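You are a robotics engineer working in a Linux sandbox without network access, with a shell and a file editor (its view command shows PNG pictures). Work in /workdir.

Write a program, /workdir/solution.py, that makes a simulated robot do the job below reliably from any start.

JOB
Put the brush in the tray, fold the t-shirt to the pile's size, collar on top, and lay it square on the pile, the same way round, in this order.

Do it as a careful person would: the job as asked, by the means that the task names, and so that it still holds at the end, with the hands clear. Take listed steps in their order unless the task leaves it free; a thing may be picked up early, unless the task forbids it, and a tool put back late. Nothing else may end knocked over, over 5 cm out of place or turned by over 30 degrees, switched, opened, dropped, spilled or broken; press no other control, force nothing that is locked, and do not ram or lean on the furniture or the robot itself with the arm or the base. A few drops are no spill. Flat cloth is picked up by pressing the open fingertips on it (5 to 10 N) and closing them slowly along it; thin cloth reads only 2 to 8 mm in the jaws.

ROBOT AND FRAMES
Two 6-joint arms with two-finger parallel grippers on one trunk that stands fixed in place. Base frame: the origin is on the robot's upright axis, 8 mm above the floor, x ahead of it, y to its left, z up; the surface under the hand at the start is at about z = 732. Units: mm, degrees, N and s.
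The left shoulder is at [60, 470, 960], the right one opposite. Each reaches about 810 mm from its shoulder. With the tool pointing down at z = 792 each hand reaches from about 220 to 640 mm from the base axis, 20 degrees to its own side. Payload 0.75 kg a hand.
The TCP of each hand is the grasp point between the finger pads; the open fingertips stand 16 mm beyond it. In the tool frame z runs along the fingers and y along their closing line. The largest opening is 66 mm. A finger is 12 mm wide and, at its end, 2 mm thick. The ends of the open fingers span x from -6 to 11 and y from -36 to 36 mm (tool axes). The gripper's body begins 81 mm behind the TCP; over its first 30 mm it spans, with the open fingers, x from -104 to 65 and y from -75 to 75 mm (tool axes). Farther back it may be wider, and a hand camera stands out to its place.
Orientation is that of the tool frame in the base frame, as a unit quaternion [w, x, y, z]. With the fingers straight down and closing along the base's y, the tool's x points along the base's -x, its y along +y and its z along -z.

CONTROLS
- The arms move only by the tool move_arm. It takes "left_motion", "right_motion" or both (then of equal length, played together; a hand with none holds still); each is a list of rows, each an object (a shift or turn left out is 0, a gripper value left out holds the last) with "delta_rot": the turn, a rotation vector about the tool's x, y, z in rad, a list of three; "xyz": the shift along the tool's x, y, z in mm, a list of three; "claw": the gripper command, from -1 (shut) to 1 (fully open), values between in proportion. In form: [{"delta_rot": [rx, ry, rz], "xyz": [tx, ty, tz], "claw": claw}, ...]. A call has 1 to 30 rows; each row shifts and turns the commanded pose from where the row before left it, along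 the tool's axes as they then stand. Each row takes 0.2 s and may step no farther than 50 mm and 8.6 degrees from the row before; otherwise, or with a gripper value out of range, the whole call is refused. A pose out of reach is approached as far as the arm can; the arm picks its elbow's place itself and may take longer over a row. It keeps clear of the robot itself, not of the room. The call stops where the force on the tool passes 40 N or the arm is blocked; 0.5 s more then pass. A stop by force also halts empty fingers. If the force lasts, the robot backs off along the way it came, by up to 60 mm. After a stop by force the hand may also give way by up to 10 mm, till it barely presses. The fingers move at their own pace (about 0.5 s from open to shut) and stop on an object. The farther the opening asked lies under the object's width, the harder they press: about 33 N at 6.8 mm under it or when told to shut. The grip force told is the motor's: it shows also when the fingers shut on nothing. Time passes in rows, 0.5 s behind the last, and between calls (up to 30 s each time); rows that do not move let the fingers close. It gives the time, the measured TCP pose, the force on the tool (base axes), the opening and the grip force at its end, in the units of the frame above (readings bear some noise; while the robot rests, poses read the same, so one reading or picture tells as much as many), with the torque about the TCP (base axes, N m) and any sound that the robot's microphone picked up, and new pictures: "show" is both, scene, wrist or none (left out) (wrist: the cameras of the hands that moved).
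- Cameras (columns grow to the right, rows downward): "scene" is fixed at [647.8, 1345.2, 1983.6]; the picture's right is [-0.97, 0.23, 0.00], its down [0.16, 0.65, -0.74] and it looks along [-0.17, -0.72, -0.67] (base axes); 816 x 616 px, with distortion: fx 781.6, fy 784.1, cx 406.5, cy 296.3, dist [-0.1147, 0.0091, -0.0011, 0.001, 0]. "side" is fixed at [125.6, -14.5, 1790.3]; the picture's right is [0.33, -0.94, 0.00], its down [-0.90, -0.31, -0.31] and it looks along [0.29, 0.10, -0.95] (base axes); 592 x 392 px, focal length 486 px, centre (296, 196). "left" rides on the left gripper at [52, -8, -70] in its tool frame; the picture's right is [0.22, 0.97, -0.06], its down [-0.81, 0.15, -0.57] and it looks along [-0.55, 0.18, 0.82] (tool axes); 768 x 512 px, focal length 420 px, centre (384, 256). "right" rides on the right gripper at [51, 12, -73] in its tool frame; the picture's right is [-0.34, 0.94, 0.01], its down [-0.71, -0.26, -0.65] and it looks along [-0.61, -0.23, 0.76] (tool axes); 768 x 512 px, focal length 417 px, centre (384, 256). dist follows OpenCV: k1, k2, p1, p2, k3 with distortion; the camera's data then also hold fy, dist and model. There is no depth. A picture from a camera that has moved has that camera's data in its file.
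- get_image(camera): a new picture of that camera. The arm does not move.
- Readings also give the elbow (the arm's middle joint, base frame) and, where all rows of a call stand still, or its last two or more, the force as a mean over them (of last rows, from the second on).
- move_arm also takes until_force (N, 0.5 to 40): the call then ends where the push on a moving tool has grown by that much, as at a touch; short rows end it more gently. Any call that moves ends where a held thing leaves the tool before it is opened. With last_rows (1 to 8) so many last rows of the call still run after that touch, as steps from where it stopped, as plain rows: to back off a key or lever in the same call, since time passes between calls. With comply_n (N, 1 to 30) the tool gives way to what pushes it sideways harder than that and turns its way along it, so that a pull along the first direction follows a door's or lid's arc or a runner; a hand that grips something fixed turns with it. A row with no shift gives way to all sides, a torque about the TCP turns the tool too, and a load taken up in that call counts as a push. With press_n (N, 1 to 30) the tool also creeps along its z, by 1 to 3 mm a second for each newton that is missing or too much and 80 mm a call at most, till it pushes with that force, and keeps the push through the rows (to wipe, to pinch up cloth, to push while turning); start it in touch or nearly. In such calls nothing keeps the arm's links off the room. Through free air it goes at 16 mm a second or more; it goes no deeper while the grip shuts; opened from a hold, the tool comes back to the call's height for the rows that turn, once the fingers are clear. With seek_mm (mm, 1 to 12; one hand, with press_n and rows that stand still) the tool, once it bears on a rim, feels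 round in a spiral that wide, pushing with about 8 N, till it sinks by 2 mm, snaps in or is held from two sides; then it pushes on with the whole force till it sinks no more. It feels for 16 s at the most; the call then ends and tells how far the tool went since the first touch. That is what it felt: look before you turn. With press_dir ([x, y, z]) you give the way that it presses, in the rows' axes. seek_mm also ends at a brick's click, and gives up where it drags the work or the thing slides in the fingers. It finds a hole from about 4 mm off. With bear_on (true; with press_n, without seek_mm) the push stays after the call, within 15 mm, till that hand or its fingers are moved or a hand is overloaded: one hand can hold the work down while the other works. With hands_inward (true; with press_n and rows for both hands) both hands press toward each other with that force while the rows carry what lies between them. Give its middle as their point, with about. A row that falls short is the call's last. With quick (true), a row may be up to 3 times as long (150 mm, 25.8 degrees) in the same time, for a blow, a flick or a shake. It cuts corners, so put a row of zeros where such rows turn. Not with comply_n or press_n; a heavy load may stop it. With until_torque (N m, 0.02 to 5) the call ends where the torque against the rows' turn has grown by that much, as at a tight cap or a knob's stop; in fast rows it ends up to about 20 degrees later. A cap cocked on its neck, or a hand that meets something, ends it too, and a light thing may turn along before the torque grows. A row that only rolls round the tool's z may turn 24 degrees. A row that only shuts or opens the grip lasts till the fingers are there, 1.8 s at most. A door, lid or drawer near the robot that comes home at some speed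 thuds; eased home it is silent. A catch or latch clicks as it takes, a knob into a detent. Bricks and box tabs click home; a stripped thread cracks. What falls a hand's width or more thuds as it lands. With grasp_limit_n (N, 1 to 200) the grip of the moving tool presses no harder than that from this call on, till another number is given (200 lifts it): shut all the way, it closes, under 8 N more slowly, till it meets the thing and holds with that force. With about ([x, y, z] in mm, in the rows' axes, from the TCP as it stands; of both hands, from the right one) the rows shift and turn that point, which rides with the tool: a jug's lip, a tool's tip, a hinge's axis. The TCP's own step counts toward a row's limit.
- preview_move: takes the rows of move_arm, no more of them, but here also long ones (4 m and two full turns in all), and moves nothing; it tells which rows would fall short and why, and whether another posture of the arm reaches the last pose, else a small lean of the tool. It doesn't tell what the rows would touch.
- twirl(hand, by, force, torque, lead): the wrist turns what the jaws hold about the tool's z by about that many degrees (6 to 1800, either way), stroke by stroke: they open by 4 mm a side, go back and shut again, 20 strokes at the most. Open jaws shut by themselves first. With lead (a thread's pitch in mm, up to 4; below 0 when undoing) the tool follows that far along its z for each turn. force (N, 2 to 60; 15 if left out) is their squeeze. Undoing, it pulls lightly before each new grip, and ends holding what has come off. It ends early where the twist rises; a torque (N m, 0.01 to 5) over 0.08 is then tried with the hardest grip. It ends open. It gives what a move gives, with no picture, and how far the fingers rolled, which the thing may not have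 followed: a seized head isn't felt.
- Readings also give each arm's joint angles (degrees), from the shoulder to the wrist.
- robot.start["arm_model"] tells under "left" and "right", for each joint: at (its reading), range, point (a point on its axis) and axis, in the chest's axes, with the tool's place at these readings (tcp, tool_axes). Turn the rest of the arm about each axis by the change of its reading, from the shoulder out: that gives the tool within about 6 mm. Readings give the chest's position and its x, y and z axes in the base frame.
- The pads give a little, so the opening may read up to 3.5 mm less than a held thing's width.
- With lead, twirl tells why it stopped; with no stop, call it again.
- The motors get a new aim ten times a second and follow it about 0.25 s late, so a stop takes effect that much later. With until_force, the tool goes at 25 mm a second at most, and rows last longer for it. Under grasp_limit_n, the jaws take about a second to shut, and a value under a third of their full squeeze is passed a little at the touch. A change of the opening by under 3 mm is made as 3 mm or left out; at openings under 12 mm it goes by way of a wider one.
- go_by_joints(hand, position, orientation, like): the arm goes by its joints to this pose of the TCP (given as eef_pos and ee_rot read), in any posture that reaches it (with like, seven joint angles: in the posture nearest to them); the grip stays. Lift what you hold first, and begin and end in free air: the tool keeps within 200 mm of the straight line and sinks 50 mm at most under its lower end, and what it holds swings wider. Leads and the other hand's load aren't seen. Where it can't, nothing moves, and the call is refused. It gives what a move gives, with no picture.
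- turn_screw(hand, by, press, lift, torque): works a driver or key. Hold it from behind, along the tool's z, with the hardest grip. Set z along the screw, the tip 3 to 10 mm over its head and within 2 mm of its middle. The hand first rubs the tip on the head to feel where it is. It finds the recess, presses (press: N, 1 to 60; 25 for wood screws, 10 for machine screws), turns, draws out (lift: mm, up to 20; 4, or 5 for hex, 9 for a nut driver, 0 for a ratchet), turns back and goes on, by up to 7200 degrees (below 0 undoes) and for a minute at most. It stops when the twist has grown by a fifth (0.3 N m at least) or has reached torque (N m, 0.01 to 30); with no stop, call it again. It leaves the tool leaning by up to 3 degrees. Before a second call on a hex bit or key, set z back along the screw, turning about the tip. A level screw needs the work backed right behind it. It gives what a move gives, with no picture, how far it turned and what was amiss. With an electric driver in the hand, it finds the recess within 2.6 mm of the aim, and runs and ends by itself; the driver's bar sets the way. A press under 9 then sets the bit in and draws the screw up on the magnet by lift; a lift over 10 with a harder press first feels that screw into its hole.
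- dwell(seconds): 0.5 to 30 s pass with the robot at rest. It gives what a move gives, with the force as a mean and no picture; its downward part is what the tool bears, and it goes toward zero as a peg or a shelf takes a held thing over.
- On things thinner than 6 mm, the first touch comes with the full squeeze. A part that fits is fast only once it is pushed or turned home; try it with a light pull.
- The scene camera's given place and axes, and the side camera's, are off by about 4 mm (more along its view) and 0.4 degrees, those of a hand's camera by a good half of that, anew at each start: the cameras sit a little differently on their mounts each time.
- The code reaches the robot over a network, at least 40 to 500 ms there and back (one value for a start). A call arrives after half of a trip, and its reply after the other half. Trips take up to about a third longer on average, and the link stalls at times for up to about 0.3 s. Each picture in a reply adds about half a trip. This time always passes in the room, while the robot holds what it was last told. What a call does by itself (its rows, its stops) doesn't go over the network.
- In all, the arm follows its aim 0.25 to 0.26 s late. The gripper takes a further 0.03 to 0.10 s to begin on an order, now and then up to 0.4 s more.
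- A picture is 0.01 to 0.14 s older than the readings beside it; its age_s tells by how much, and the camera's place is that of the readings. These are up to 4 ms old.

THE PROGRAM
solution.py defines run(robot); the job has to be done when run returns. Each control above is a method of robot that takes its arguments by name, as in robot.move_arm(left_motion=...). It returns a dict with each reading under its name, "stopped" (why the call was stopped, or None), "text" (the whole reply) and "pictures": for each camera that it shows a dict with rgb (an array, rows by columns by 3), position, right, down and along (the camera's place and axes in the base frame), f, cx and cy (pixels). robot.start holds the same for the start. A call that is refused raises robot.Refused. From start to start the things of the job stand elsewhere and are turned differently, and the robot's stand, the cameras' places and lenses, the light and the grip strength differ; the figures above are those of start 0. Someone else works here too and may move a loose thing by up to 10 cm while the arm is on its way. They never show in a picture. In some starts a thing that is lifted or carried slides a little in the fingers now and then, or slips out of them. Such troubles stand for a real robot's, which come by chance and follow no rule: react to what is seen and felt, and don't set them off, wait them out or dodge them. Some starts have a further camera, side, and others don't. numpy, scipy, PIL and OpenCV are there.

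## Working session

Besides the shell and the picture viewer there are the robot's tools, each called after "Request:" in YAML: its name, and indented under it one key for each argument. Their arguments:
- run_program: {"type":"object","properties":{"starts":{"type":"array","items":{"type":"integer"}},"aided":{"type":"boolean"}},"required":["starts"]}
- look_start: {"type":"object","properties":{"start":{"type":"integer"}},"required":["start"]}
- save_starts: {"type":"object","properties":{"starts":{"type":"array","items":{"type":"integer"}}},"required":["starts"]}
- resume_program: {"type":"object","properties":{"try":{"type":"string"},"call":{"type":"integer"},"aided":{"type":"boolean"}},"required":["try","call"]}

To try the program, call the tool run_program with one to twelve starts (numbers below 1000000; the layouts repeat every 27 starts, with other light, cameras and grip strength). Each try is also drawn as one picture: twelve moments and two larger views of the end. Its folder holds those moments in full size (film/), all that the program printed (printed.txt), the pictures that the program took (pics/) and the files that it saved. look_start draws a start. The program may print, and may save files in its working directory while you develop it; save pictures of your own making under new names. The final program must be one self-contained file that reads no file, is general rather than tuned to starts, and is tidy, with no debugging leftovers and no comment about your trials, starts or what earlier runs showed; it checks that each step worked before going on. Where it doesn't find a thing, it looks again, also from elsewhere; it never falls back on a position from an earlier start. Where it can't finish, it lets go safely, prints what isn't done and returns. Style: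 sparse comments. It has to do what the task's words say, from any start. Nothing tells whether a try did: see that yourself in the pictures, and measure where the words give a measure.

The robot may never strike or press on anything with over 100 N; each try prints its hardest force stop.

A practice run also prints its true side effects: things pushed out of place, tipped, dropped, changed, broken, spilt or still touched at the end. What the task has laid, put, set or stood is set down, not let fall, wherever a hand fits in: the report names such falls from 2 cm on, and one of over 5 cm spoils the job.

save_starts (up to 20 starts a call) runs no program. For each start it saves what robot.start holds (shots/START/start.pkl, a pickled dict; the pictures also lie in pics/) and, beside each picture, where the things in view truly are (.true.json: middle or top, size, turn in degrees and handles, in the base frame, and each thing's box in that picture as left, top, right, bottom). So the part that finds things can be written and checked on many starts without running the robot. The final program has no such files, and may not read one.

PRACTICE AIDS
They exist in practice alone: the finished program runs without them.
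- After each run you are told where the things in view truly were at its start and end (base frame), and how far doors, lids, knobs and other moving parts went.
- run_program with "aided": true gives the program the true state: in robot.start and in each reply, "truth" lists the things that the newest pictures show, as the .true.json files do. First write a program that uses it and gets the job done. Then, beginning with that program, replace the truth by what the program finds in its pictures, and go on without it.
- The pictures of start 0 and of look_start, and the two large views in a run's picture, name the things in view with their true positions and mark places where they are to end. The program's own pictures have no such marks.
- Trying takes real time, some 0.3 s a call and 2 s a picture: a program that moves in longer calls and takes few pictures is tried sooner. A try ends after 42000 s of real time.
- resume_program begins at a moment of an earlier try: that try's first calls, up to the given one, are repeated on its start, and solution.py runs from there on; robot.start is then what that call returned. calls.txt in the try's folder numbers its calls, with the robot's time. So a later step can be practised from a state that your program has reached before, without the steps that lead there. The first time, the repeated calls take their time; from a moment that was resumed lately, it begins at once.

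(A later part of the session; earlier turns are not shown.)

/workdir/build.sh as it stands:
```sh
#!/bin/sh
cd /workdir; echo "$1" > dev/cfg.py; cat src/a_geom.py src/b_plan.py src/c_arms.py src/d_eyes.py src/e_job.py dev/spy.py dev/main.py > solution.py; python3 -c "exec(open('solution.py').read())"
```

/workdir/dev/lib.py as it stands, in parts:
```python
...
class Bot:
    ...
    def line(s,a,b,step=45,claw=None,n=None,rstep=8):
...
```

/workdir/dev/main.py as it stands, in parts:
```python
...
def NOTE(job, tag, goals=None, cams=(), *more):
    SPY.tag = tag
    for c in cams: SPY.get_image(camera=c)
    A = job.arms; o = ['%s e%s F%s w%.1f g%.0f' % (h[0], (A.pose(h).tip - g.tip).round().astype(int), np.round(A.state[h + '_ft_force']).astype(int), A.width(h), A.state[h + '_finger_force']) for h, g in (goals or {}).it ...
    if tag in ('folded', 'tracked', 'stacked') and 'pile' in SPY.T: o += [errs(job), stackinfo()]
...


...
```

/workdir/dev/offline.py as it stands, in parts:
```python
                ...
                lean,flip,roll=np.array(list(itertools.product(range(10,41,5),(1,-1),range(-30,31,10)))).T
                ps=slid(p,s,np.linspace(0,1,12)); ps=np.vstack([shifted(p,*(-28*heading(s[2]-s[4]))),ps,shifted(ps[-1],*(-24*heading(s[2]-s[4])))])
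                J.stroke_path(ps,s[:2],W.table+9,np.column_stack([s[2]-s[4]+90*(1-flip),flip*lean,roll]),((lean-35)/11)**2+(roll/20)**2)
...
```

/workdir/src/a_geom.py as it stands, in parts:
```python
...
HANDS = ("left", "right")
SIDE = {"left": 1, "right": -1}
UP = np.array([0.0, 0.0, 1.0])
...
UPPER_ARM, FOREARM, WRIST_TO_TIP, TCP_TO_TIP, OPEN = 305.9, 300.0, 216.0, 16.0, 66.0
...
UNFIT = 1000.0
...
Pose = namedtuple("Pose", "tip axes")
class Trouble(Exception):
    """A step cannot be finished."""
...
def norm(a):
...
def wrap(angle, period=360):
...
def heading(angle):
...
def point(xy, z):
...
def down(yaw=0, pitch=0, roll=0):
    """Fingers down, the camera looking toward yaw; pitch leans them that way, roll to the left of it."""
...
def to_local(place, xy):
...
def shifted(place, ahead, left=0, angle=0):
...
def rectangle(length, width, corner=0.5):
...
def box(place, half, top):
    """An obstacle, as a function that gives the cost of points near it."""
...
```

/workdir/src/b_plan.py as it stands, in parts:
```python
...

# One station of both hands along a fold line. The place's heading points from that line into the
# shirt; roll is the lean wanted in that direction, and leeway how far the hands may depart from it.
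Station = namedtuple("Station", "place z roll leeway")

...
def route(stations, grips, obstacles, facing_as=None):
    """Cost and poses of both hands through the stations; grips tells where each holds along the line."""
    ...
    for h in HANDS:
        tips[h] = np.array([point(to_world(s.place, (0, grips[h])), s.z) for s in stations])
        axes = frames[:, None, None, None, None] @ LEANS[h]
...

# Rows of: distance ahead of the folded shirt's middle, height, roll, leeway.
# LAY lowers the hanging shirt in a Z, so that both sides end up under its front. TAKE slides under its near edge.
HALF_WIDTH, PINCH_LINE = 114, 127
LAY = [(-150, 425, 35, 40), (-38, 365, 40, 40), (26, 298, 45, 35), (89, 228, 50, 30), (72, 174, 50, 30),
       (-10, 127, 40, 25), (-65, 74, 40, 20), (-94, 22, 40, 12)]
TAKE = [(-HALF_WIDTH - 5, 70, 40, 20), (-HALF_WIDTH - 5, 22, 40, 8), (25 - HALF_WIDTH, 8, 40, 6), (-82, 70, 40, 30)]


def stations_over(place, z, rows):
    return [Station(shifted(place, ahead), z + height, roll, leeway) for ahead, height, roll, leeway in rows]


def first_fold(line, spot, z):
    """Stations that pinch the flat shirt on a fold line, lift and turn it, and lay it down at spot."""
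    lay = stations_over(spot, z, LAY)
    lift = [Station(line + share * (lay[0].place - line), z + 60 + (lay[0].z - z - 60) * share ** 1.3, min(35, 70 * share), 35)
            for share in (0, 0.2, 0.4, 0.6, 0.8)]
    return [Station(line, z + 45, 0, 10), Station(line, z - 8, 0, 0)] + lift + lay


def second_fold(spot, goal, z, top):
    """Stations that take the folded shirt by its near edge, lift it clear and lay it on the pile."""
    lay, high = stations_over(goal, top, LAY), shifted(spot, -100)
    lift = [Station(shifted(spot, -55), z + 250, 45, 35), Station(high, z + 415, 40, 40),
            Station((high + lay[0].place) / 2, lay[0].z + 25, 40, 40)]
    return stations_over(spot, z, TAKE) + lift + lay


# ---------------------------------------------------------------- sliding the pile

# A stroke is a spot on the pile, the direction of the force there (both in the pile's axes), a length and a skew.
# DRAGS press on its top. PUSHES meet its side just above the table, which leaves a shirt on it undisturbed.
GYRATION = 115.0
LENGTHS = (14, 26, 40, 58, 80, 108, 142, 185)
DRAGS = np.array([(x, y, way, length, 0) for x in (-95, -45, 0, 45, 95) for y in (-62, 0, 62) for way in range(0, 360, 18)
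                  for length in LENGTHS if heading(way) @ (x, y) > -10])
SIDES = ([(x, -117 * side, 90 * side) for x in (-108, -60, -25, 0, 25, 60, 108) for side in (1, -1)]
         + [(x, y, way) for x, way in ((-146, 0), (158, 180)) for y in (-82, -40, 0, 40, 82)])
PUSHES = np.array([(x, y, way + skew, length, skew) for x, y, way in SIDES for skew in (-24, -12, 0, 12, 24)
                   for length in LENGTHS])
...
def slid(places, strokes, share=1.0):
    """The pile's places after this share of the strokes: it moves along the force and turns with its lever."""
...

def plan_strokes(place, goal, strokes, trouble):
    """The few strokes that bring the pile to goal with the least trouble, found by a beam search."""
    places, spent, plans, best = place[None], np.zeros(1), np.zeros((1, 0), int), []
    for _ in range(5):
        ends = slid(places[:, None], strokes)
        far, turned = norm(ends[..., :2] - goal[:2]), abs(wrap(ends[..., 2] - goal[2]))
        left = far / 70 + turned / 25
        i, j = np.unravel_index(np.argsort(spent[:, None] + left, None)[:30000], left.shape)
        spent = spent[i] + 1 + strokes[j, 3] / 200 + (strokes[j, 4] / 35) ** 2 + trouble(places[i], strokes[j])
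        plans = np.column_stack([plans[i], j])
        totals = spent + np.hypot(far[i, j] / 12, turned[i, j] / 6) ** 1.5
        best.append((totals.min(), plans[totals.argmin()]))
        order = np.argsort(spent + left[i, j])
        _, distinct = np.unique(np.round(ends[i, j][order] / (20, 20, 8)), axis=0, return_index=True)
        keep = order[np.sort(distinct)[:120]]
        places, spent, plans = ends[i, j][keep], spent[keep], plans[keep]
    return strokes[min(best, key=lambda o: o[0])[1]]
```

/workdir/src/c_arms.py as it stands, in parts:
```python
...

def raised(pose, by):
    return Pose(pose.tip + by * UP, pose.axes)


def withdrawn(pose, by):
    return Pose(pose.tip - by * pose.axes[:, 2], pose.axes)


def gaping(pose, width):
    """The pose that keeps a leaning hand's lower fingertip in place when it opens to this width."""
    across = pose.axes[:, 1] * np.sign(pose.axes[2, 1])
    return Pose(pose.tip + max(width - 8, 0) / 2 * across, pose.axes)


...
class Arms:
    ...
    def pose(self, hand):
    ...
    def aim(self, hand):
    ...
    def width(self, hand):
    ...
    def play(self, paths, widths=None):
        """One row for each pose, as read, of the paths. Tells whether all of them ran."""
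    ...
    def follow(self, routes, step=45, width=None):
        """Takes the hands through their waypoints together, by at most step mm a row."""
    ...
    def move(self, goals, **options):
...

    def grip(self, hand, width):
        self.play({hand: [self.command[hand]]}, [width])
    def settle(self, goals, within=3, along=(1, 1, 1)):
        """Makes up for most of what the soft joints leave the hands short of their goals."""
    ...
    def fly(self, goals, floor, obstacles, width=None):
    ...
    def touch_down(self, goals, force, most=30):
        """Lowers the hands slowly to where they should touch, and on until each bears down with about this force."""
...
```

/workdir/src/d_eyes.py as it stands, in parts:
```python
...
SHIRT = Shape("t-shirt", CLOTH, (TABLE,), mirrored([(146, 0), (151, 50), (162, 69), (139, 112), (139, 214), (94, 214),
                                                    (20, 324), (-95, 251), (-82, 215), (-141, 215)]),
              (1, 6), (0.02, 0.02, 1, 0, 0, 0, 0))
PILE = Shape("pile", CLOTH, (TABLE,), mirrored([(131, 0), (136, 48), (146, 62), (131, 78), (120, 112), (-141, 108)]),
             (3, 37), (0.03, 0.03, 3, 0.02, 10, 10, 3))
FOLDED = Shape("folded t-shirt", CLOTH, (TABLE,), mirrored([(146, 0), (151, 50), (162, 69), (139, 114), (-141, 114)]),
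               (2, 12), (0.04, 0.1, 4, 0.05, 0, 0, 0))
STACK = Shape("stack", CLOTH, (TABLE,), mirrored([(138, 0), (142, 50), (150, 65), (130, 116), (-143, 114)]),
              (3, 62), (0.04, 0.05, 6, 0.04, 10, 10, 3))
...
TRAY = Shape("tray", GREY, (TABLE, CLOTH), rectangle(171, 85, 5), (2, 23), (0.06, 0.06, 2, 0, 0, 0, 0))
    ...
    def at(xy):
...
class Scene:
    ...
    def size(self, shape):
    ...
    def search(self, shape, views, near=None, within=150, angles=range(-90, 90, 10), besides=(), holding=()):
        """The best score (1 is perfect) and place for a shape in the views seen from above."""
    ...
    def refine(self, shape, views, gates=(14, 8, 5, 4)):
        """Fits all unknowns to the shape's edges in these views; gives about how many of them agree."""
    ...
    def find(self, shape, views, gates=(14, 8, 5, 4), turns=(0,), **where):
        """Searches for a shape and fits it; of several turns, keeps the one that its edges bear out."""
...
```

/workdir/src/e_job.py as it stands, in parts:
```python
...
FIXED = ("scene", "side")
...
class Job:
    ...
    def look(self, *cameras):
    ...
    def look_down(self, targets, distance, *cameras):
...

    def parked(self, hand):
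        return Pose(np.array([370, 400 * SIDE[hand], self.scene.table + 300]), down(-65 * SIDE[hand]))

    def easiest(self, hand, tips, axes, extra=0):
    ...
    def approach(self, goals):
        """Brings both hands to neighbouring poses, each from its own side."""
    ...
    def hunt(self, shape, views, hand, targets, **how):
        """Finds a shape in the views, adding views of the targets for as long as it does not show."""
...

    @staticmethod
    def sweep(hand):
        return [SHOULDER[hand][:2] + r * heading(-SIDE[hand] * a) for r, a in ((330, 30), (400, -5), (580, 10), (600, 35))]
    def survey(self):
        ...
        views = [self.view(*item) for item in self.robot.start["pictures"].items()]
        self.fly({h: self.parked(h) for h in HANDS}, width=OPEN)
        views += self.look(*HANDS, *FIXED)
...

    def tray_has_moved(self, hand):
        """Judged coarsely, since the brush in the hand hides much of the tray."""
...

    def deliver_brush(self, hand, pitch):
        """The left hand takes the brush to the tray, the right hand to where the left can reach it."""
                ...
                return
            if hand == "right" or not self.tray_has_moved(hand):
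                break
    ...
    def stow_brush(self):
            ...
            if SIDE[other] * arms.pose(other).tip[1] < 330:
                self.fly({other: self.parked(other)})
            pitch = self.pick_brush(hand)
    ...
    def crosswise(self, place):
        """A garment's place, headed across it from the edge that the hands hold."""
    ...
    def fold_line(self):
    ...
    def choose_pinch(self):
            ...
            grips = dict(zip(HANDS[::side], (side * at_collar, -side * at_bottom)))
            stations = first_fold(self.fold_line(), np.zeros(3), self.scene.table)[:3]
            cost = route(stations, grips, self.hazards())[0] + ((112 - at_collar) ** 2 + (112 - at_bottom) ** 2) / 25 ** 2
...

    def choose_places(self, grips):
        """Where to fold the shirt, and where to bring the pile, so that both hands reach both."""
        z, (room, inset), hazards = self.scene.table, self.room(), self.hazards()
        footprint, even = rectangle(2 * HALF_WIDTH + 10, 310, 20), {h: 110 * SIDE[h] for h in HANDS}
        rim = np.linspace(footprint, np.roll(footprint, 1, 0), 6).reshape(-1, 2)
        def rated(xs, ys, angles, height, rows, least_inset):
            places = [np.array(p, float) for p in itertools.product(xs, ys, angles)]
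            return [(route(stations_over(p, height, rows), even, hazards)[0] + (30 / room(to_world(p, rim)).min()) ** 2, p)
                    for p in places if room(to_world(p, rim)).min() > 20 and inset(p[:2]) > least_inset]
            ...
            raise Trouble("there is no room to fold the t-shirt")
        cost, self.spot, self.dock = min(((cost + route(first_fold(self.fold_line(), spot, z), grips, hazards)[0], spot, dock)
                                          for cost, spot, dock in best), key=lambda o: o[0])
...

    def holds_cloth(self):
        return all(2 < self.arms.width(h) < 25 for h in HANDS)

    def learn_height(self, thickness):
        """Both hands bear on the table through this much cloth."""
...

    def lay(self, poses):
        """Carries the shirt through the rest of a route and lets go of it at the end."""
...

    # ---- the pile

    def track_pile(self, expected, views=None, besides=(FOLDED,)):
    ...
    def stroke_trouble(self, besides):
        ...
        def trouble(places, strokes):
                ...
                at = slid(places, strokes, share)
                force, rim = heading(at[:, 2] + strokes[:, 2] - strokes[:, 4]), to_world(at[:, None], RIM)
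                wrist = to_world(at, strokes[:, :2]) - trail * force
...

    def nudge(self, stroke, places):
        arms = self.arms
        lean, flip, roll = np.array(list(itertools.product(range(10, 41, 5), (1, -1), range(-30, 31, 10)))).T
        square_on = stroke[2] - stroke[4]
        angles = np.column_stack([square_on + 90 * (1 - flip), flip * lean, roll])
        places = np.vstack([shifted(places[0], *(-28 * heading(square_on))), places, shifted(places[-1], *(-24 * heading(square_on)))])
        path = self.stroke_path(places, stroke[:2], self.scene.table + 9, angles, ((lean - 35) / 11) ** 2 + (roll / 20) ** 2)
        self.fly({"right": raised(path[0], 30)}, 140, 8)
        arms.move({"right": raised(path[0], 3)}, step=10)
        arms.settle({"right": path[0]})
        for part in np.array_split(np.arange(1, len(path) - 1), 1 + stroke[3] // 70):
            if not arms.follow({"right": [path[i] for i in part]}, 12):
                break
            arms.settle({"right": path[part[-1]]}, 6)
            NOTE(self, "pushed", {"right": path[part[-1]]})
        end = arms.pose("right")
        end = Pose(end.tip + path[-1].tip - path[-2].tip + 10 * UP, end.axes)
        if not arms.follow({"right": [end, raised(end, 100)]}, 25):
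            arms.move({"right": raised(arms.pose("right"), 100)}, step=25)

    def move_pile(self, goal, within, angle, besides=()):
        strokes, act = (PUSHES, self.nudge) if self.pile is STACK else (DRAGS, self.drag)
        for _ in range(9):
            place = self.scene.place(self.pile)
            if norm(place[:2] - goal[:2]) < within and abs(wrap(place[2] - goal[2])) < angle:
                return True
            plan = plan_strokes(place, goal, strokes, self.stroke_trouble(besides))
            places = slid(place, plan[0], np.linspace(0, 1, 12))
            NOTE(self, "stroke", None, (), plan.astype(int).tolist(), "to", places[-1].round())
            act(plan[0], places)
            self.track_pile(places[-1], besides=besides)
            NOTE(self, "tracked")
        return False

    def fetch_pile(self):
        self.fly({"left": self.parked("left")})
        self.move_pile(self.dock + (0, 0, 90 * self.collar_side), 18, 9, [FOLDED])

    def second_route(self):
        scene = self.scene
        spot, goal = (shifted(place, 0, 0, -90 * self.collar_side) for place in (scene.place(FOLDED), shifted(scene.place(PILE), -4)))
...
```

```bash
cd /workdir; python3 - <<'E'
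p='src/b_plan.py'; s=open(p).read()
s=s.replace('''# One station of both hands along a fold line. The place's heading points from that line into the
# shirt; roll is the lean wanted in that direction, and leeway how far the hands may depart from it.
Station = namedtuple("Station", "place z roll leeway")''','''# One station of both hands along a fold line. The place's heading points from that line into the shirt;
# roll is the lean wanted that way, leeway how far it may be missed, and tilt how much higher the left hand is.
Station = namedtuple("Station", "place z roll leeway tilt", defaults=[0])''')
s=s.replace("(0, grips[h])), s.z) for s in stations])","(0, grips[h])), s.z + SIDE[h] * s.tilt / 2) for s in stations])")
a=s.index('# Rows of: distance ahead'); b=s.index('# ---------------------------------------------------------------- sliding')
s=s[:a]+'''# Rows of: distance ahead of the folded shirt's middle, height, roll, leeway.
# LAY lowers the hanging shirt in a Z, so that both sides end up under its front. TAKE slides under its near edge.
HALF_WIDTH, PINCH_LINE = 114, 127
LAY = [(-146, 425, 35, 40), (-26, 365, 40, 40), (37, 298, 45, 35), (94, 228, 50, 30), (80, 174, 50, 30),
       (-3, 127, 40, 25), (-61, 74, 40, 20), (-96, 22, 40, 12)]
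SLANT = (1, 1, 1, 0.8, 0.55, 0.3, 0.1, 0)
TAKE = [(-HALF_WIDTH - 5, 70, 40, 20), (-HALF_WIDTH - 5, 22, 40, 8), (25 - HALF_WIDTH, 8, 40, 6), (-82, 70, 40, 30)]
EDGE_GRIPS = {h: 110 * SIDE[h] for h in HANDS}


def stations_over(place, z, rows):
    return [Station(shifted(place, ahead), z + height, roll, leeway) for ahead, height, roll, leeway in rows]


def laying(place, z, collar_side, tilt):
    """The stiff bottom end takes up more cloth in the far fold, so it starts out higher and farther ahead."""
    pivot = np.array([HALF_WIDTH, 100 * collar_side])
    return [Station(shifted(shifted(place, *pivot, 4 * collar_side * share), *((ahead, 0) - pivot)),
                    z + height, roll, leeway, -collar_side * tilt * share)
            for (ahead, height, roll, leeway), share in zip(LAY, SLANT)]


def first_fold(line, spot, z, collar_side):
    """Stations that pinch the flat shirt on a fold line, lift and turn it, and lay it down at spot."""
    lay = laying(spot, z, collar_side, 8)
    lift = [Station(line + share * (lay[0].place - line), z + 60 + (lay[0].z - z - 60) * share ** 1.3,
                    min(35, 70 * share), 35) for share in (0, 0.2, 0.4, 0.6, 0.8)]
    return [Station(line, z + 45, 0, 10), Station(line, z - 8, 0, 0)] + lift + lay


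def second_fold(spot, goal, z, top, collar_side):
    """Stations that take the folded shirt by its near edge, lift it clear and lay it on the pile."""
    lay, high = laying(goal, top, collar_side, 3), shifted(spot, -100)
    lift = [Station(shifted(spot, -55), z + 250, 45, 35), Station(high, z + 415, 40, 40),
            Station((high + lay[0].place) / 2, lay[0].z + 25, 40, 40)]
    return stations_over(spot, z, TAKE) + lift + lay


'''+s[b:]
a=s.index('# A stroke is'); b=s.index('RIM =')
s=s[:a]+'''# A stroke is a spot on the pile, the direction of the force there (both in the pile's axes) and a length.
# DRAGS press on its top. PUSHES meet its side just above the table, which leaves a shirt on it undisturbed.
GYRATION = 120.0
LENGTHS = (14, 22, 32, 44, 58, 74, 92, 112, 134, 158, 185)
DRAGS = np.array([(x, y, way, length) for x in (-95, -45, 0, 45, 95) for y in (-62, 0, 62)
                  for way in range(0, 360, 18) for length in LENGTHS if heading(way) @ (x, y) > -10])
SIDES = ([(x, -117 * side, 90 * side) for x in (-108, -80, -50, -25, 0, 25, 50, 80, 108) for side in (1, -1)]
         + [(x, y, way) for x, way in ((-146, 0), (152, 180)) for y in (-82, -55, -25, 0, 25, 55, 82)])
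PUSHES = np.array([(*side, length) for side in SIDES for length in LENGTHS])
'''+s[b:]
a=s.index('def plan_strokes')
s=s[:a]+'''def plan_strokes(place, goal, strokes, trouble):
    """The few strokes, if any, that bring the pile near goal with the least trouble, found by a beam search."""
    def amiss(places):
        return norm(places[..., :2] - goal[:2]), abs(wrap(places[..., 2] - goal[2]))

    def regret(far, turned):
        return np.hypot(far / 14, turned / 7) ** 1.5

    places, spent, plans = place[None], np.zeros(1), np.zeros((1, 0), int)
    best = [(regret(*amiss(place)) - 0.7, plans[0])]
    for _ in range(6):
        ends = slid(places[:, None], strokes)
        far, turned = amiss(ends)
        left = far / 70 + turned / 25
        i, j = np.unravel_index(np.argsort(spent[:, None] + left, None)[:30000], left.shape)
        spent = spent[i] + 1 + strokes[j, 3] / 200 + trouble(places[i], strokes[j])
        plans = np.column_stack([plans[i], j])
        totals = spent + regret(np.hypot(far[i, j], strokes[j, 3] / 10), turned[i, j])
        best.append((totals.min(), plans[totals.argmin()]))
        order = np.argsort(spent + left[i, j])
        _, distinct = np.unique(np.round(ends[i, j][order] / (20, 20, 8)), axis=0, return_index=True)
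        keep = order[np.sort(distinct)[:120]]
        places, spent, plans = ends[i, j][keep], spent[keep], plans[keep]
    return strokes[min(best, key=lambda o: o[0])[1]]
'''
open(p,'w').write(s)

p='src/c_arms.py'; s=open(p).read()
s=s.replace('''def gaping(pose, width):
    """The pose that keeps a leaning hand's lower fingertip in place when it opens to this width."""
    across = pose.axes[:, 1] * np.sign(pose.axes[2, 1])
    return Pose(pose.tip + max(width - 8, 0) / 2 * across, pose.axes)
''','''def gaping(pose, by):
    """The pose that keeps a leaning hand's lower fingertip in place when the hand opens by so much."""
    return moved(pose, by / 2 * pose.axes[:, 1] * np.sign(pose.axes[2, 1]))
''')
s=s.replace('''def raised(pose, by):
    return Pose(pose.tip + by * UP, pose.axes)
''','''def moved(pose, shift):
    return Pose(pose.tip + shift, pose.axes)


def raised(pose, by):
    return moved(pose, by * UP)
''').replace("    return Pose(pose.tip - by * pose.axes[:, 2], pose.axes)","    return moved(pose, -by * pose.axes[:, 2])")
s=s.replace('''    def grip(self, hand, width):''','''    def carry(self, routes, step):
        """Follows the routes; if they are broken off, goes on from the nearest waypoint."""
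        while all(routes.values()) and not self.follow(routes, step):
            passed = np.argmin(sum(norm([p.tip for p in r] - self.pose(h).tip) for h, r in routes.items()))
            routes = {h: r[passed + 1:] for h, r in routes.items()}

    def trace(self, hand, parts, step):
        """Follows a path part by part, aiming off by as much as the hand has strayed."""
        offset = np.zeros(3)
        for part in parts:
            if not self.follow({hand: [moved(p, offset) for p in part]}, step):
                return
            NOTE(self, "pushed", {hand: part[-1]}, (), offset.round())
            offset = (offset + 0.8 * (part[-1].tip - self.pose(hand).tip)).clip(-14, 14)

    def grip(self, hand, width):''')
open(p,'w').write(s)

p='src/e_job.py'; s=open(p).read()
s=s.replace("first_fold(self.fold_line(), np.zeros(3), self.scene.table)[:3]","first_fold(self.fold_line(), np.zeros(3), self.scene.table, side)[:3]")
s=s.replace("""        footprint, even = rectangle(2 * HALF_WIDTH + 10, 310, 20), {h: 110 * SIDE[h] for h in HANDS}""","""        footprint = rectangle(2 * HALF_WIDTH + 10, 310, 20)""").replace("rows), even, hazards)","rows), EDGE_GRIPS, hazards)")
s=s.replace("route(first_fold(self.fold_line(), spot, z), grips, hazards)[0], spot, dock)","self.first_route(spot, grips)[0], spot, dock)")
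s=s.replace('''    def choose_places(self, grips):''','''    def first_route(self, spot, grips, facing_as=None):
        stations = first_fold(self.fold_line(), spot, self.scene.table, self.collar_side)
        return route(stations, grips, self.hazards(), facing_as)

    def choose_places(self, grips):''')
a=s.index('    def tray_has_moved'); b=s.index('    def deliver_brush')
s=s[:a]+s[b:]
s=s.replace('not self.tray_has_moved(hand)','not self.has_moved(TRAY, self.look(hand, *FIXED))')
s=s.replace('''    @staticmethod
    def sweep(hand):''','''    def has_moved(self, shape, views, besides=()):
        """Judged coarsely, since the hands hide much of the thing; if so, it is found anew."""
        scene, before = self.scene, self.scene.place(shape)
        where = dict(near=before, besides=besides, angles=before[2] + np.arange(-48, 49, 8))
        (score, now), (old_score, _) = (scene.search(shape, views, within=r, **where) for r in (150, 8))
        return score > max(0.7, old_score + 0.15) and norm((now - before)[:2]) > 18 and scene.find(shape, views, **where)

    @staticmethod
    def sweep(hand):''')
s=s.replace('''    def parked(self, hand):
        return Pose(np.array([370, 400 * SIDE[hand], self.scene.table + 300]), down(-65 * SIDE[hand]))
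''','''    def park(self, *hands):
        self.fly({h: Pose(np.array([370, 400 * SIDE[h], self.scene.table + 300]), down(-65 * SIDE[h])) for h in hands}, width=OPEN)
''')
s=s.replace("self.fly({h: self.parked(h) for h in HANDS}, width=OPEN)","self.park(*HANDS)").replace("self.fly({other: self.parked(other)})","self.park(other)")
a=s.index('    def holds_cloth'); b=s.index('    def learn_height')
s=s[:a]+'''    def holds_cloth(self, least=2):
        return all(least < self.arms.width(h) < 25 for h in HANDS)

'''+s[b:]
a=s.index('    def lay(self'); b=s.index('    # ---- the pile')
s=s[:a]+'''    def pinch(self, poses, force, least):
        """Presses both open hands on the shirt, shuts them slowly and lifts a little; tells whether both hold it."""
        arms, on_cloth = self.arms, {h: raised(p[1], 12) for h, p in poses.items()}
        above = {h: raised(p, 22) for h, p in on_cloth.items()}
        arms.move(above, width=OPEN)
        arms.settle(above)
        arms.touch_down(on_cloth, force)
        self.learn_height(1)
        widths = [54, 42, 30, 18, 6, 0, 0]
        arms.play({h: [raised(arms.command[h], 0.7 * (-1) ** k) for k in range(len(widths))] for h in HANDS}, widths)
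        NOTE(self, "pinch", on_cloth)
        if self.holds_cloth(least) and arms.move({h: p[2] for h, p in poses.items()}, step=30) and self.holds_cloth(least):
            return True
        arms.move({h: raised(p, 10) for h, p in on_cloth.items()}, step=20)
        arms.play({h: [arms.command[h]] for h in HANDS}, [OPEN])
        return False

    def let_go(self, back):
        """Opens the upper fingers off the cloth and draws the lower ones out backward."""
        arms = self.arms
        arms.play({h: [gaping(arms.command[h], by) for by in (12, 24)] for h in HANDS}, [22, 34])
        arms.carry({h: [moved(arms.aim(h), point(out * back, up)) for out, up in ((20, 10), (40, 35), (45, 90))]
                    for h in HANDS}, 25)

    def lay(self, poses, place):
        """Carries the shirt through the rest of a route, the hands' sag made up for, and leaves it at place."""
        arms, top = self.arms, -len(LAY)
        arms.carry({h: p[:top + 1] for h, p in poses.items()}, 35)
        NOTE(self, "lay", {h: p[top] for h, p in poses.items()})
        sag = {h: np.clip(p[top].tip[2] - arms.pose(h).tip[2] - 6, -10, 20) for h, p in poses.items()}
        lowering = {h: [raised(pose, sag[h] * np.clip((row[1] - 60) / 200, 0, 1)) for pose, row in zip(p[top:], LAY)]
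                    for h, p in poses.items()}
        arms.move({h: p[0] for h, p in lowering.items()})
        self.robot.dwell(seconds=0.5)
        arms.carry({h: p[1:] for h, p in lowering.items()}, 21)
        held = self.holds_cloth()
        arms.settle({h: p[-1] for h, p in poses.items()}, 4)
        NOTE(self, "laid", {h: p[-1] for h, p in poses.items()}, FIXED + HANDS)
        self.let_go(-heading(place[2]))
        if not held:
            raise Trouble("the t-shirt slipped from the fingers")

    def fold_shirt(self):
        scene = self.scene
        for force, least in ((12, 5), (15, 5), (18, 5), (20, 2)):
            self.park(*HANDS)
            self.hunt(SHIRT, self.look(*HANDS, *FIXED), "right", [scene.place(SHIRT)], near=scene.place(SHIRT),
                      angles=scene.place(SHIRT)[2] + np.arange(-24, 25, 6))
            grips = self.choose_pinch()
            cost = self.choose_places(grips)
            NOTE(self, "plan", None, (), self.collar_side, grips, self.spot, self.dock, round(cost, 1))
            if cost > 4 * UNFIT:
                raise Trouble("the t-shirt is out of reach")
            self.approach({h: p[0] for h, p in self.first_route(self.spot, grips)[1].items()})
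            views = self.look(*HANDS, *FIXED)
            if self.has_moved(SHIRT, views, [PILE]):
                continue
            scene.refine(SHIRT, views[:2])
            if self.pinch(self.first_route(self.spot, grips, self.arms.command)[1], force, least):
                poses = self.first_route(self.spot, grips, self.arms.command)[1]
                self.lay({h: p[3:] for h, p in poses.items()}, self.spot)
                return
        raise Trouble("the fingers get no hold of the t-shirt")

    def find_folded(self, views):
        self.hunt(FOLDED, views, "left", [self.spot + (0, 150, 0)], near=self.spot, within=120, besides=[PILE],
                  angles=self.spot[2] + 90 * self.collar_side + np.arange(-24, 25, 6), gates=(25, 16, 10, 7, 6))

    def measure_folded(self):
        views = self.look_down({"left": self.spot, "right": self.scene.place(PILE)}, 400, *FIXED)
        self.find_folded(views)
        self.track_pile(self.scene.place(PILE), views)
        self.home = self.scene.place(PILE)
        NOTE(self, "folded")

'''+s[b:]
s=s.replace("heading(at[:, 2] + strokes[:, 2] - strokes[:, 4])","heading(at[:, 2] + strokes[:, 2])")
a=s.index('    def nudge(self')
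s=s[:a]+'''    def nudge(self, stroke, places):
        arms, ahead = self.arms, heading(stroke[2])
        lean, flip, roll = np.array(list(itertools.product(range(10, 41, 5), (1, -1), range(-30, 31, 10)))).T
        angles = np.column_stack([stroke[2] + 90 * (1 - flip), flip * lean, roll])
        places = np.vstack([shifted(places[0], *(-30 * ahead)), shifted(places[0], *(-12 * ahead)), places,
                            shifted(places[-1], *(-24 * ahead))])
        path = self.stroke_path(places, stroke[:2], self.scene.table + 8, angles, ((lean - 35) / 11) ** 2 + (roll / 20) ** 2)
        self.fly({"right": raised(path[0], 30)}, 140, 8)
        arms.move({"right": raised(path[0], 3)}, step=10)
        arms.settle({"right": path[0]})
        cuts = np.linspace(2, len(path) - 1, 3 + stroke[3] // 90).astype(int)
        arms.trace("right", [path[a:b] for a, b in zip((1, *cuts), cuts)], 12)
        end = moved(arms.pose("right"), path[-1].tip - path[-2].tip + 10 * UP)
        arms.carry({"right": [end, raised(end, 50), raised(end, 100)]}, 25)

    def move_pile(self, goal, besides=()):
        strokes, act = (PUSHES, self.nudge) if self.pile is STACK else (DRAGS, self.drag)
        for _ in range(10):
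            place = self.scene.place(self.pile)
            plan = plan_strokes(place, goal, strokes, self.stroke_trouble(besides))
            if not len(plan):
                return
            places = slid(place, plan[0], np.linspace(0, 1, 12))
            NOTE(self, "stroke", None, (), plan.astype(int).tolist(), "to", places[-1].round())
            act(plan[0], places)
            self.track_pile(places[-1], besides=besides)
            NOTE(self, "tracked")

    def fetch_pile(self):
        self.park("left")
        self.move_pile(self.dock + (0, 0, 90 * self.collar_side), [FOLDED])

    def second_route(self, facing_as=None):
        scene = self.scene
        spot = shifted(self.crosswise(scene.place(FOLDED)), HALF_WIDTH - scene.size(FOLDED)[1] / 2)
        goal = self.crosswise(shifted(scene.place(PILE), -4))
        hazards = self.hazards() + [box(scene.place(PILE), scene.size(PILE) / 2, scene.top(PILE))]
        return route(second_fold(spot, goal, scene.table, scene.top(PILE), self.collar_side), EDGE_GRIPS, hazards, facing_as)

    def take_edge(self, poses, deeper, least):
        """Slides the lower fingers under the folded shirt's near edge and lifts it; tells whether both hold it."""
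        arms, ahead = self.arms, heading(self.crosswise(self.scene.place(FOLDED))[2])
        inside = {h: gaping(moved(p[2], point(deeper * ahead, -deeper / 3)), 48) for h, p in poses.items()}
        outside = {h: moved(p, point(-(42 + deeper) * ahead, 0)) for h, p in inside.items()}
        arms.move({h: raised(p, 16) for h, p in outside.items()}, step=25, width=56)
        arms.move({h: raised(p, 2) for h, p in outside.items()}, step=7)
        arms.settle(outside, 2.5)
        arms.move(inside, step=9)
        NOTE(self, "in2", inside)
        widths = [44, 32, 20, 8, 0]
        arms.play({h: [raised(gaping(arms.command[h], max(w, 8) - 56), 1.5 * (w == 0)) for w in widths] for h in HANDS}, widths)
        NOTE(self, "shut2", {h: p[2] for h, p in poses.items()})
        if self.holds_cloth(least) and arms.move({h: p[3] for h, p in poses.items()}, step=30) and self.holds_cloth(least):
            return True
        arms.move({h: raised(p[2], 8) for h, p in poses.items()}, step=15)
        self.let_go(-ahead)
        return False

    def stack_shirt(self):
        scene = self.scene
        for deeper, least in ((0, 4.5), (4, 4.5), (8, 4.5), (12, 2)):
            cost, poses = self.second_route()
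            NOTE(self, "plan2", None, (), round(cost, 1))
            if cost > 4 * UNFIT:
                raise Trouble("the pile is out of the left hand's reach")
            self.approach({h: p[0] for h, p in poses.items()})
            scene.refine(FOLDED, self.look(*HANDS), (10, 6))
            poses = self.second_route(self.arms.command)[1]
            if self.take_edge(poses, deeper, least):
                self.lay({h: p[4:] for h, p in poses.items()}, self.crosswise(scene.place(PILE)))
                self.park(*HANDS)
                NOTE(self, "stacked", None, FIXED)
                return
            self.park(*HANDS)
            views = self.look_down({"left": self.spot}, 400, "right", *FIXED)
            self.find_folded(views)
            self.track_pile(scene.place(PILE), views)
        raise Trouble("the fingers get no hold of the folded t-shirt")

    def return_pile(self):
        scene, self.pile = self.scene, STACK
        self.track_pile(scene.place(PILE), besides=())
        NOTE(self, "tracked")
        shift, turned = to_local(scene.place(PILE), scene.place(STACK)[:2]), wrap(scene.place(STACK)[2] - scene.place(PILE)[2])
        self.move_pile(shifted(self.home, *shift, turned))
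        self.park("right")
        off = scene.place(STACK) - self.home
        if abs(shift).max() > 25 or abs(turned) > 12 or (scene.size(STACK) - scene.size(PILE)).max() > 35:
            raise Trouble("the t-shirt does not lie square on the pile")
        if norm(off[:2]) > 45 or abs(wrap(off[2])) > 25:
            raise Trouble("the pile is not back in its place")


STEPS = ["survey", "stow_brush", "fold_shirt", "measure_folded", "fetch_pile", "stack_shirt", "return_pile"]
'''
open(p,'w').write(s)

p='dev/main.py'; s=open(p).read()
s=s.replace("    A = job.arms; o =","    A = getattr(job, 'arms', job); o =")
open(p,'w').write(s)
p='dev/offline.py'; s=open(p).read()
s=s.replace("s[2]-s[4]","s[2]")
open(p,'w').write(s)
E
./build.sh "dict()"; cd dev; time sh all.sh; python3 strokes.py d '023*' | cut -c1-150
```

```text
0 [0,0] e1/0 [2,1] e29/21 20/4 35/0
1 [0,0,0] e1/0 [2,4] e52/54 15/5 20/5
2 [0,0] e0/0 [3,0] e29/10 25/4 35/0
3 [0,0,0] e2/0 [0,0,0] e5/9 25/2 35/8 35/0
4 [0,0,0] e0/0 [0,8] e39/32 25/2 35/14
5 [0,0,0] e2/0 [0,0,1,0] e2/1 25/3 35/0 15/4 35/0
6 [0,0] e3/0 [2,0] e39/18 20/4 35/0
7 [0,0,0] e3/0 [0,0,0,0] e2/0 25/2 35/0 20/2 35/0
8 [0,0,0] e2/-1 [0,0,0,0] e4/0 20/3 35/0 25/1 35/0
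9 [1,0,0,0] e1/0 [0,1,0,1] e10/4 25/2 20/4 20/2 35/0
10 [0,0] e3/-5 [1,2,1] e36/7 20/3 30/6 35/0
11 [0,0] e4/-3 [3,1] e31/14 20/4 30/0
12 [0,0] e2/-4 [0,0,0] e7/9 25/2 25/2 35/0
13 [0,0,0] e0/0 [1,0,0] e5/-1 15/6 10/7 35/0
14 [0,0] e2/0 [2,0,0] e11/-3 15/6 10/7 35/0
15 [0,0] e2/2 [1,0,0] e7/0 15/6 10/7 35/0
16 [0,0] e3/-1 [0,0,0,0,0,0] e16/-24 20/2 30/1 30/0 20/4 15/4 35/0
17 [0,0] e1/0 [3,1] e35/10 20/4 35/0
18 [0,0] e5/-4 [0,0,0] e4/1 25/1 10/1008 35/0
19 [1,0,0] e7/0 [0,0,4,0] e8/0 30/1 30/1 10/8 35/0
20 [0,0] e8/-2 [0,2,1] e44/21 25/2 30/26 35/0
21 [0,0] e6/0 [1,0,0] e14/0 15/5 10/7 35/0
22 [0,0] e7/0 [1,0,0] e6/4 15/6 25/1 35/0
23 [0,0,0] e1/0 [0,0,1,0] e2/0 25/2 35/0 20/3 35/0
24 [0,0,0] e2/0 [0,0,0,0] e3/0 20/2 25/2 35/0 35/0
25 [0,0] e4/0 [3,0] e25/9 25/4 35/0
26 [0,0] e4/1 [0,0,0] e22/13 25/2 35/10 35/0
023/1 #92 [95 -62 18 185 0] [90 -15] [111 135 65] [97 159 49] [1 -2 -1 -10 -8 3] [15 -7 -3] [-18 -1 -3]
023/1 #100 [-45 -62 288 40 0] [30 0] [16 -37 10] [16 -34 9] [0 6 -4 -10 0 7] [-3 -8 -6] [1 1 1]
023/1 #111 [95 62 90 58 0] [0 0] [-11 57 22] [-13 54 25] [6 1 -2 10 6 7] [-2 -7 -5] [4 -9 -1]
023/16 #92 [95 -62 54 40 0] [90 0] [18 35 18] [20 43 12] [3 -5 -6 -1 -5 10] [16 -4 -2] [-3 -8 -1]
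023/16 #103 [95 -62 18 185 0] [30 0] [111 135 65] [84 157 51] [8 -6 -6 9 1 7] [13 -12 -3] [-5 8 0]
023/16 #115 [-95 -62 288 26 0] [0 0] [10 -24 11] [10 -20 11] [-3 4 -6 -13 -5 13] [8 -4 -3] [3 -9 0]
023/2 #93 [95 -62 54 185 0] [90 -15] [-17 168 83] [-55 221 47] [3 1 -6 9 2 4] [13 -11 -2] [-4 3 0]
023/2 #105 [-45 62 180 40 0] [30 0] [-40 -3 10] [-43 -4 12] [2 5 -4 4 10 10] [9 -8 -2] [-1 1 -1]
023/2 #117 [-95 -62 288 58 0] [0 0] [29 -50 25] [30 -46 26] [-3 6 -6 -13 -2 10] [8 -7 -3] [5 -8 1]
023/9 #96 [45 62 54 142 0] [90 0] [83 115 0] [78 115 0] [1 -3 -5 -6 -2 7] [13 -12 -3] [-1 0 0]
023/9 #107 [0 0 90 142 0] [90 0] [0 142 0] [-3 136 -2] [4 -3 -6 1 -6 12] [12 -12 -3] [0 -1 1]
023/9 #119 [-95 -62 144 185 0] [120 0] [-44 165 -78] [-31 170 -80] [0 -3 -6 -8 -10 17] [12 -13 -2] [4 9 0]
023/9 #130 [45 -62 270 14 0] [180 0] [0 -14 -3] [-2 -21 0] [5 1 -5 11 1 10] [16 -4 -2] [0 -1 0]
real	1m27.110s
user	2m41.834s
sys	0m6.818s
```

```bash
cd /workdir && wc -l src/* dev/*.py && cat build.sh
```

```text
   178 src/a_geom.py
   145 src/b_plan.py
   187 src/c_arms.py
   314 src/d_eyes.py
   505 src/e_job.py
    22 dev/cal.py
    21 dev/camerr.py
     1 dev/cfg.py
    14 dev/chart.py
    22 dev/col.py
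     8 dev/crop.py
    21 dev/e1.py
    18 dev/e10.py
    18 dev/e2.py
    22 dev/e3.py
    19 dev/e4.py
    20 dev/e5.py
    20 dev/e6.py
    20 dev/e7.py
    21 dev/e8.py
    31 dev/e9.py
     6 dev/exp.py
    25 dev/exp0.py
     6 dev/exp1.py
    11 dev/exp2.py
     8 dev/hang.py
    11 dev/jumps.py
    47 dev/kin.py
    77 dev/lib.py
    53 dev/main.py
    14 dev/mont.py
    33 dev/offline.py
    12 dev/replay.py
    30 dev/seg.py
    12 dev/showlog.py
    52 dev/spy.py
    21 dev/strokes.py
    34 dev/study.py
    11 dev/study2.py
    13 dev/study3.py
    21 dev/tmpl.py
    17 dev/tools.py
    19 dev/truth.py
    19 dev/view.py
    48 dev/vis0.py
  2227 total
#!/bin/sh
cd /workdir; echo "$1" > dev/cfg.py; cat src/a_geom.py src/b_plan.py src/c_arms.py src/d_eyes.py src/e_job.py dev/spy.py dev/main.py > solution.py; python3 -c "exec(open('solution.py').read())"
```

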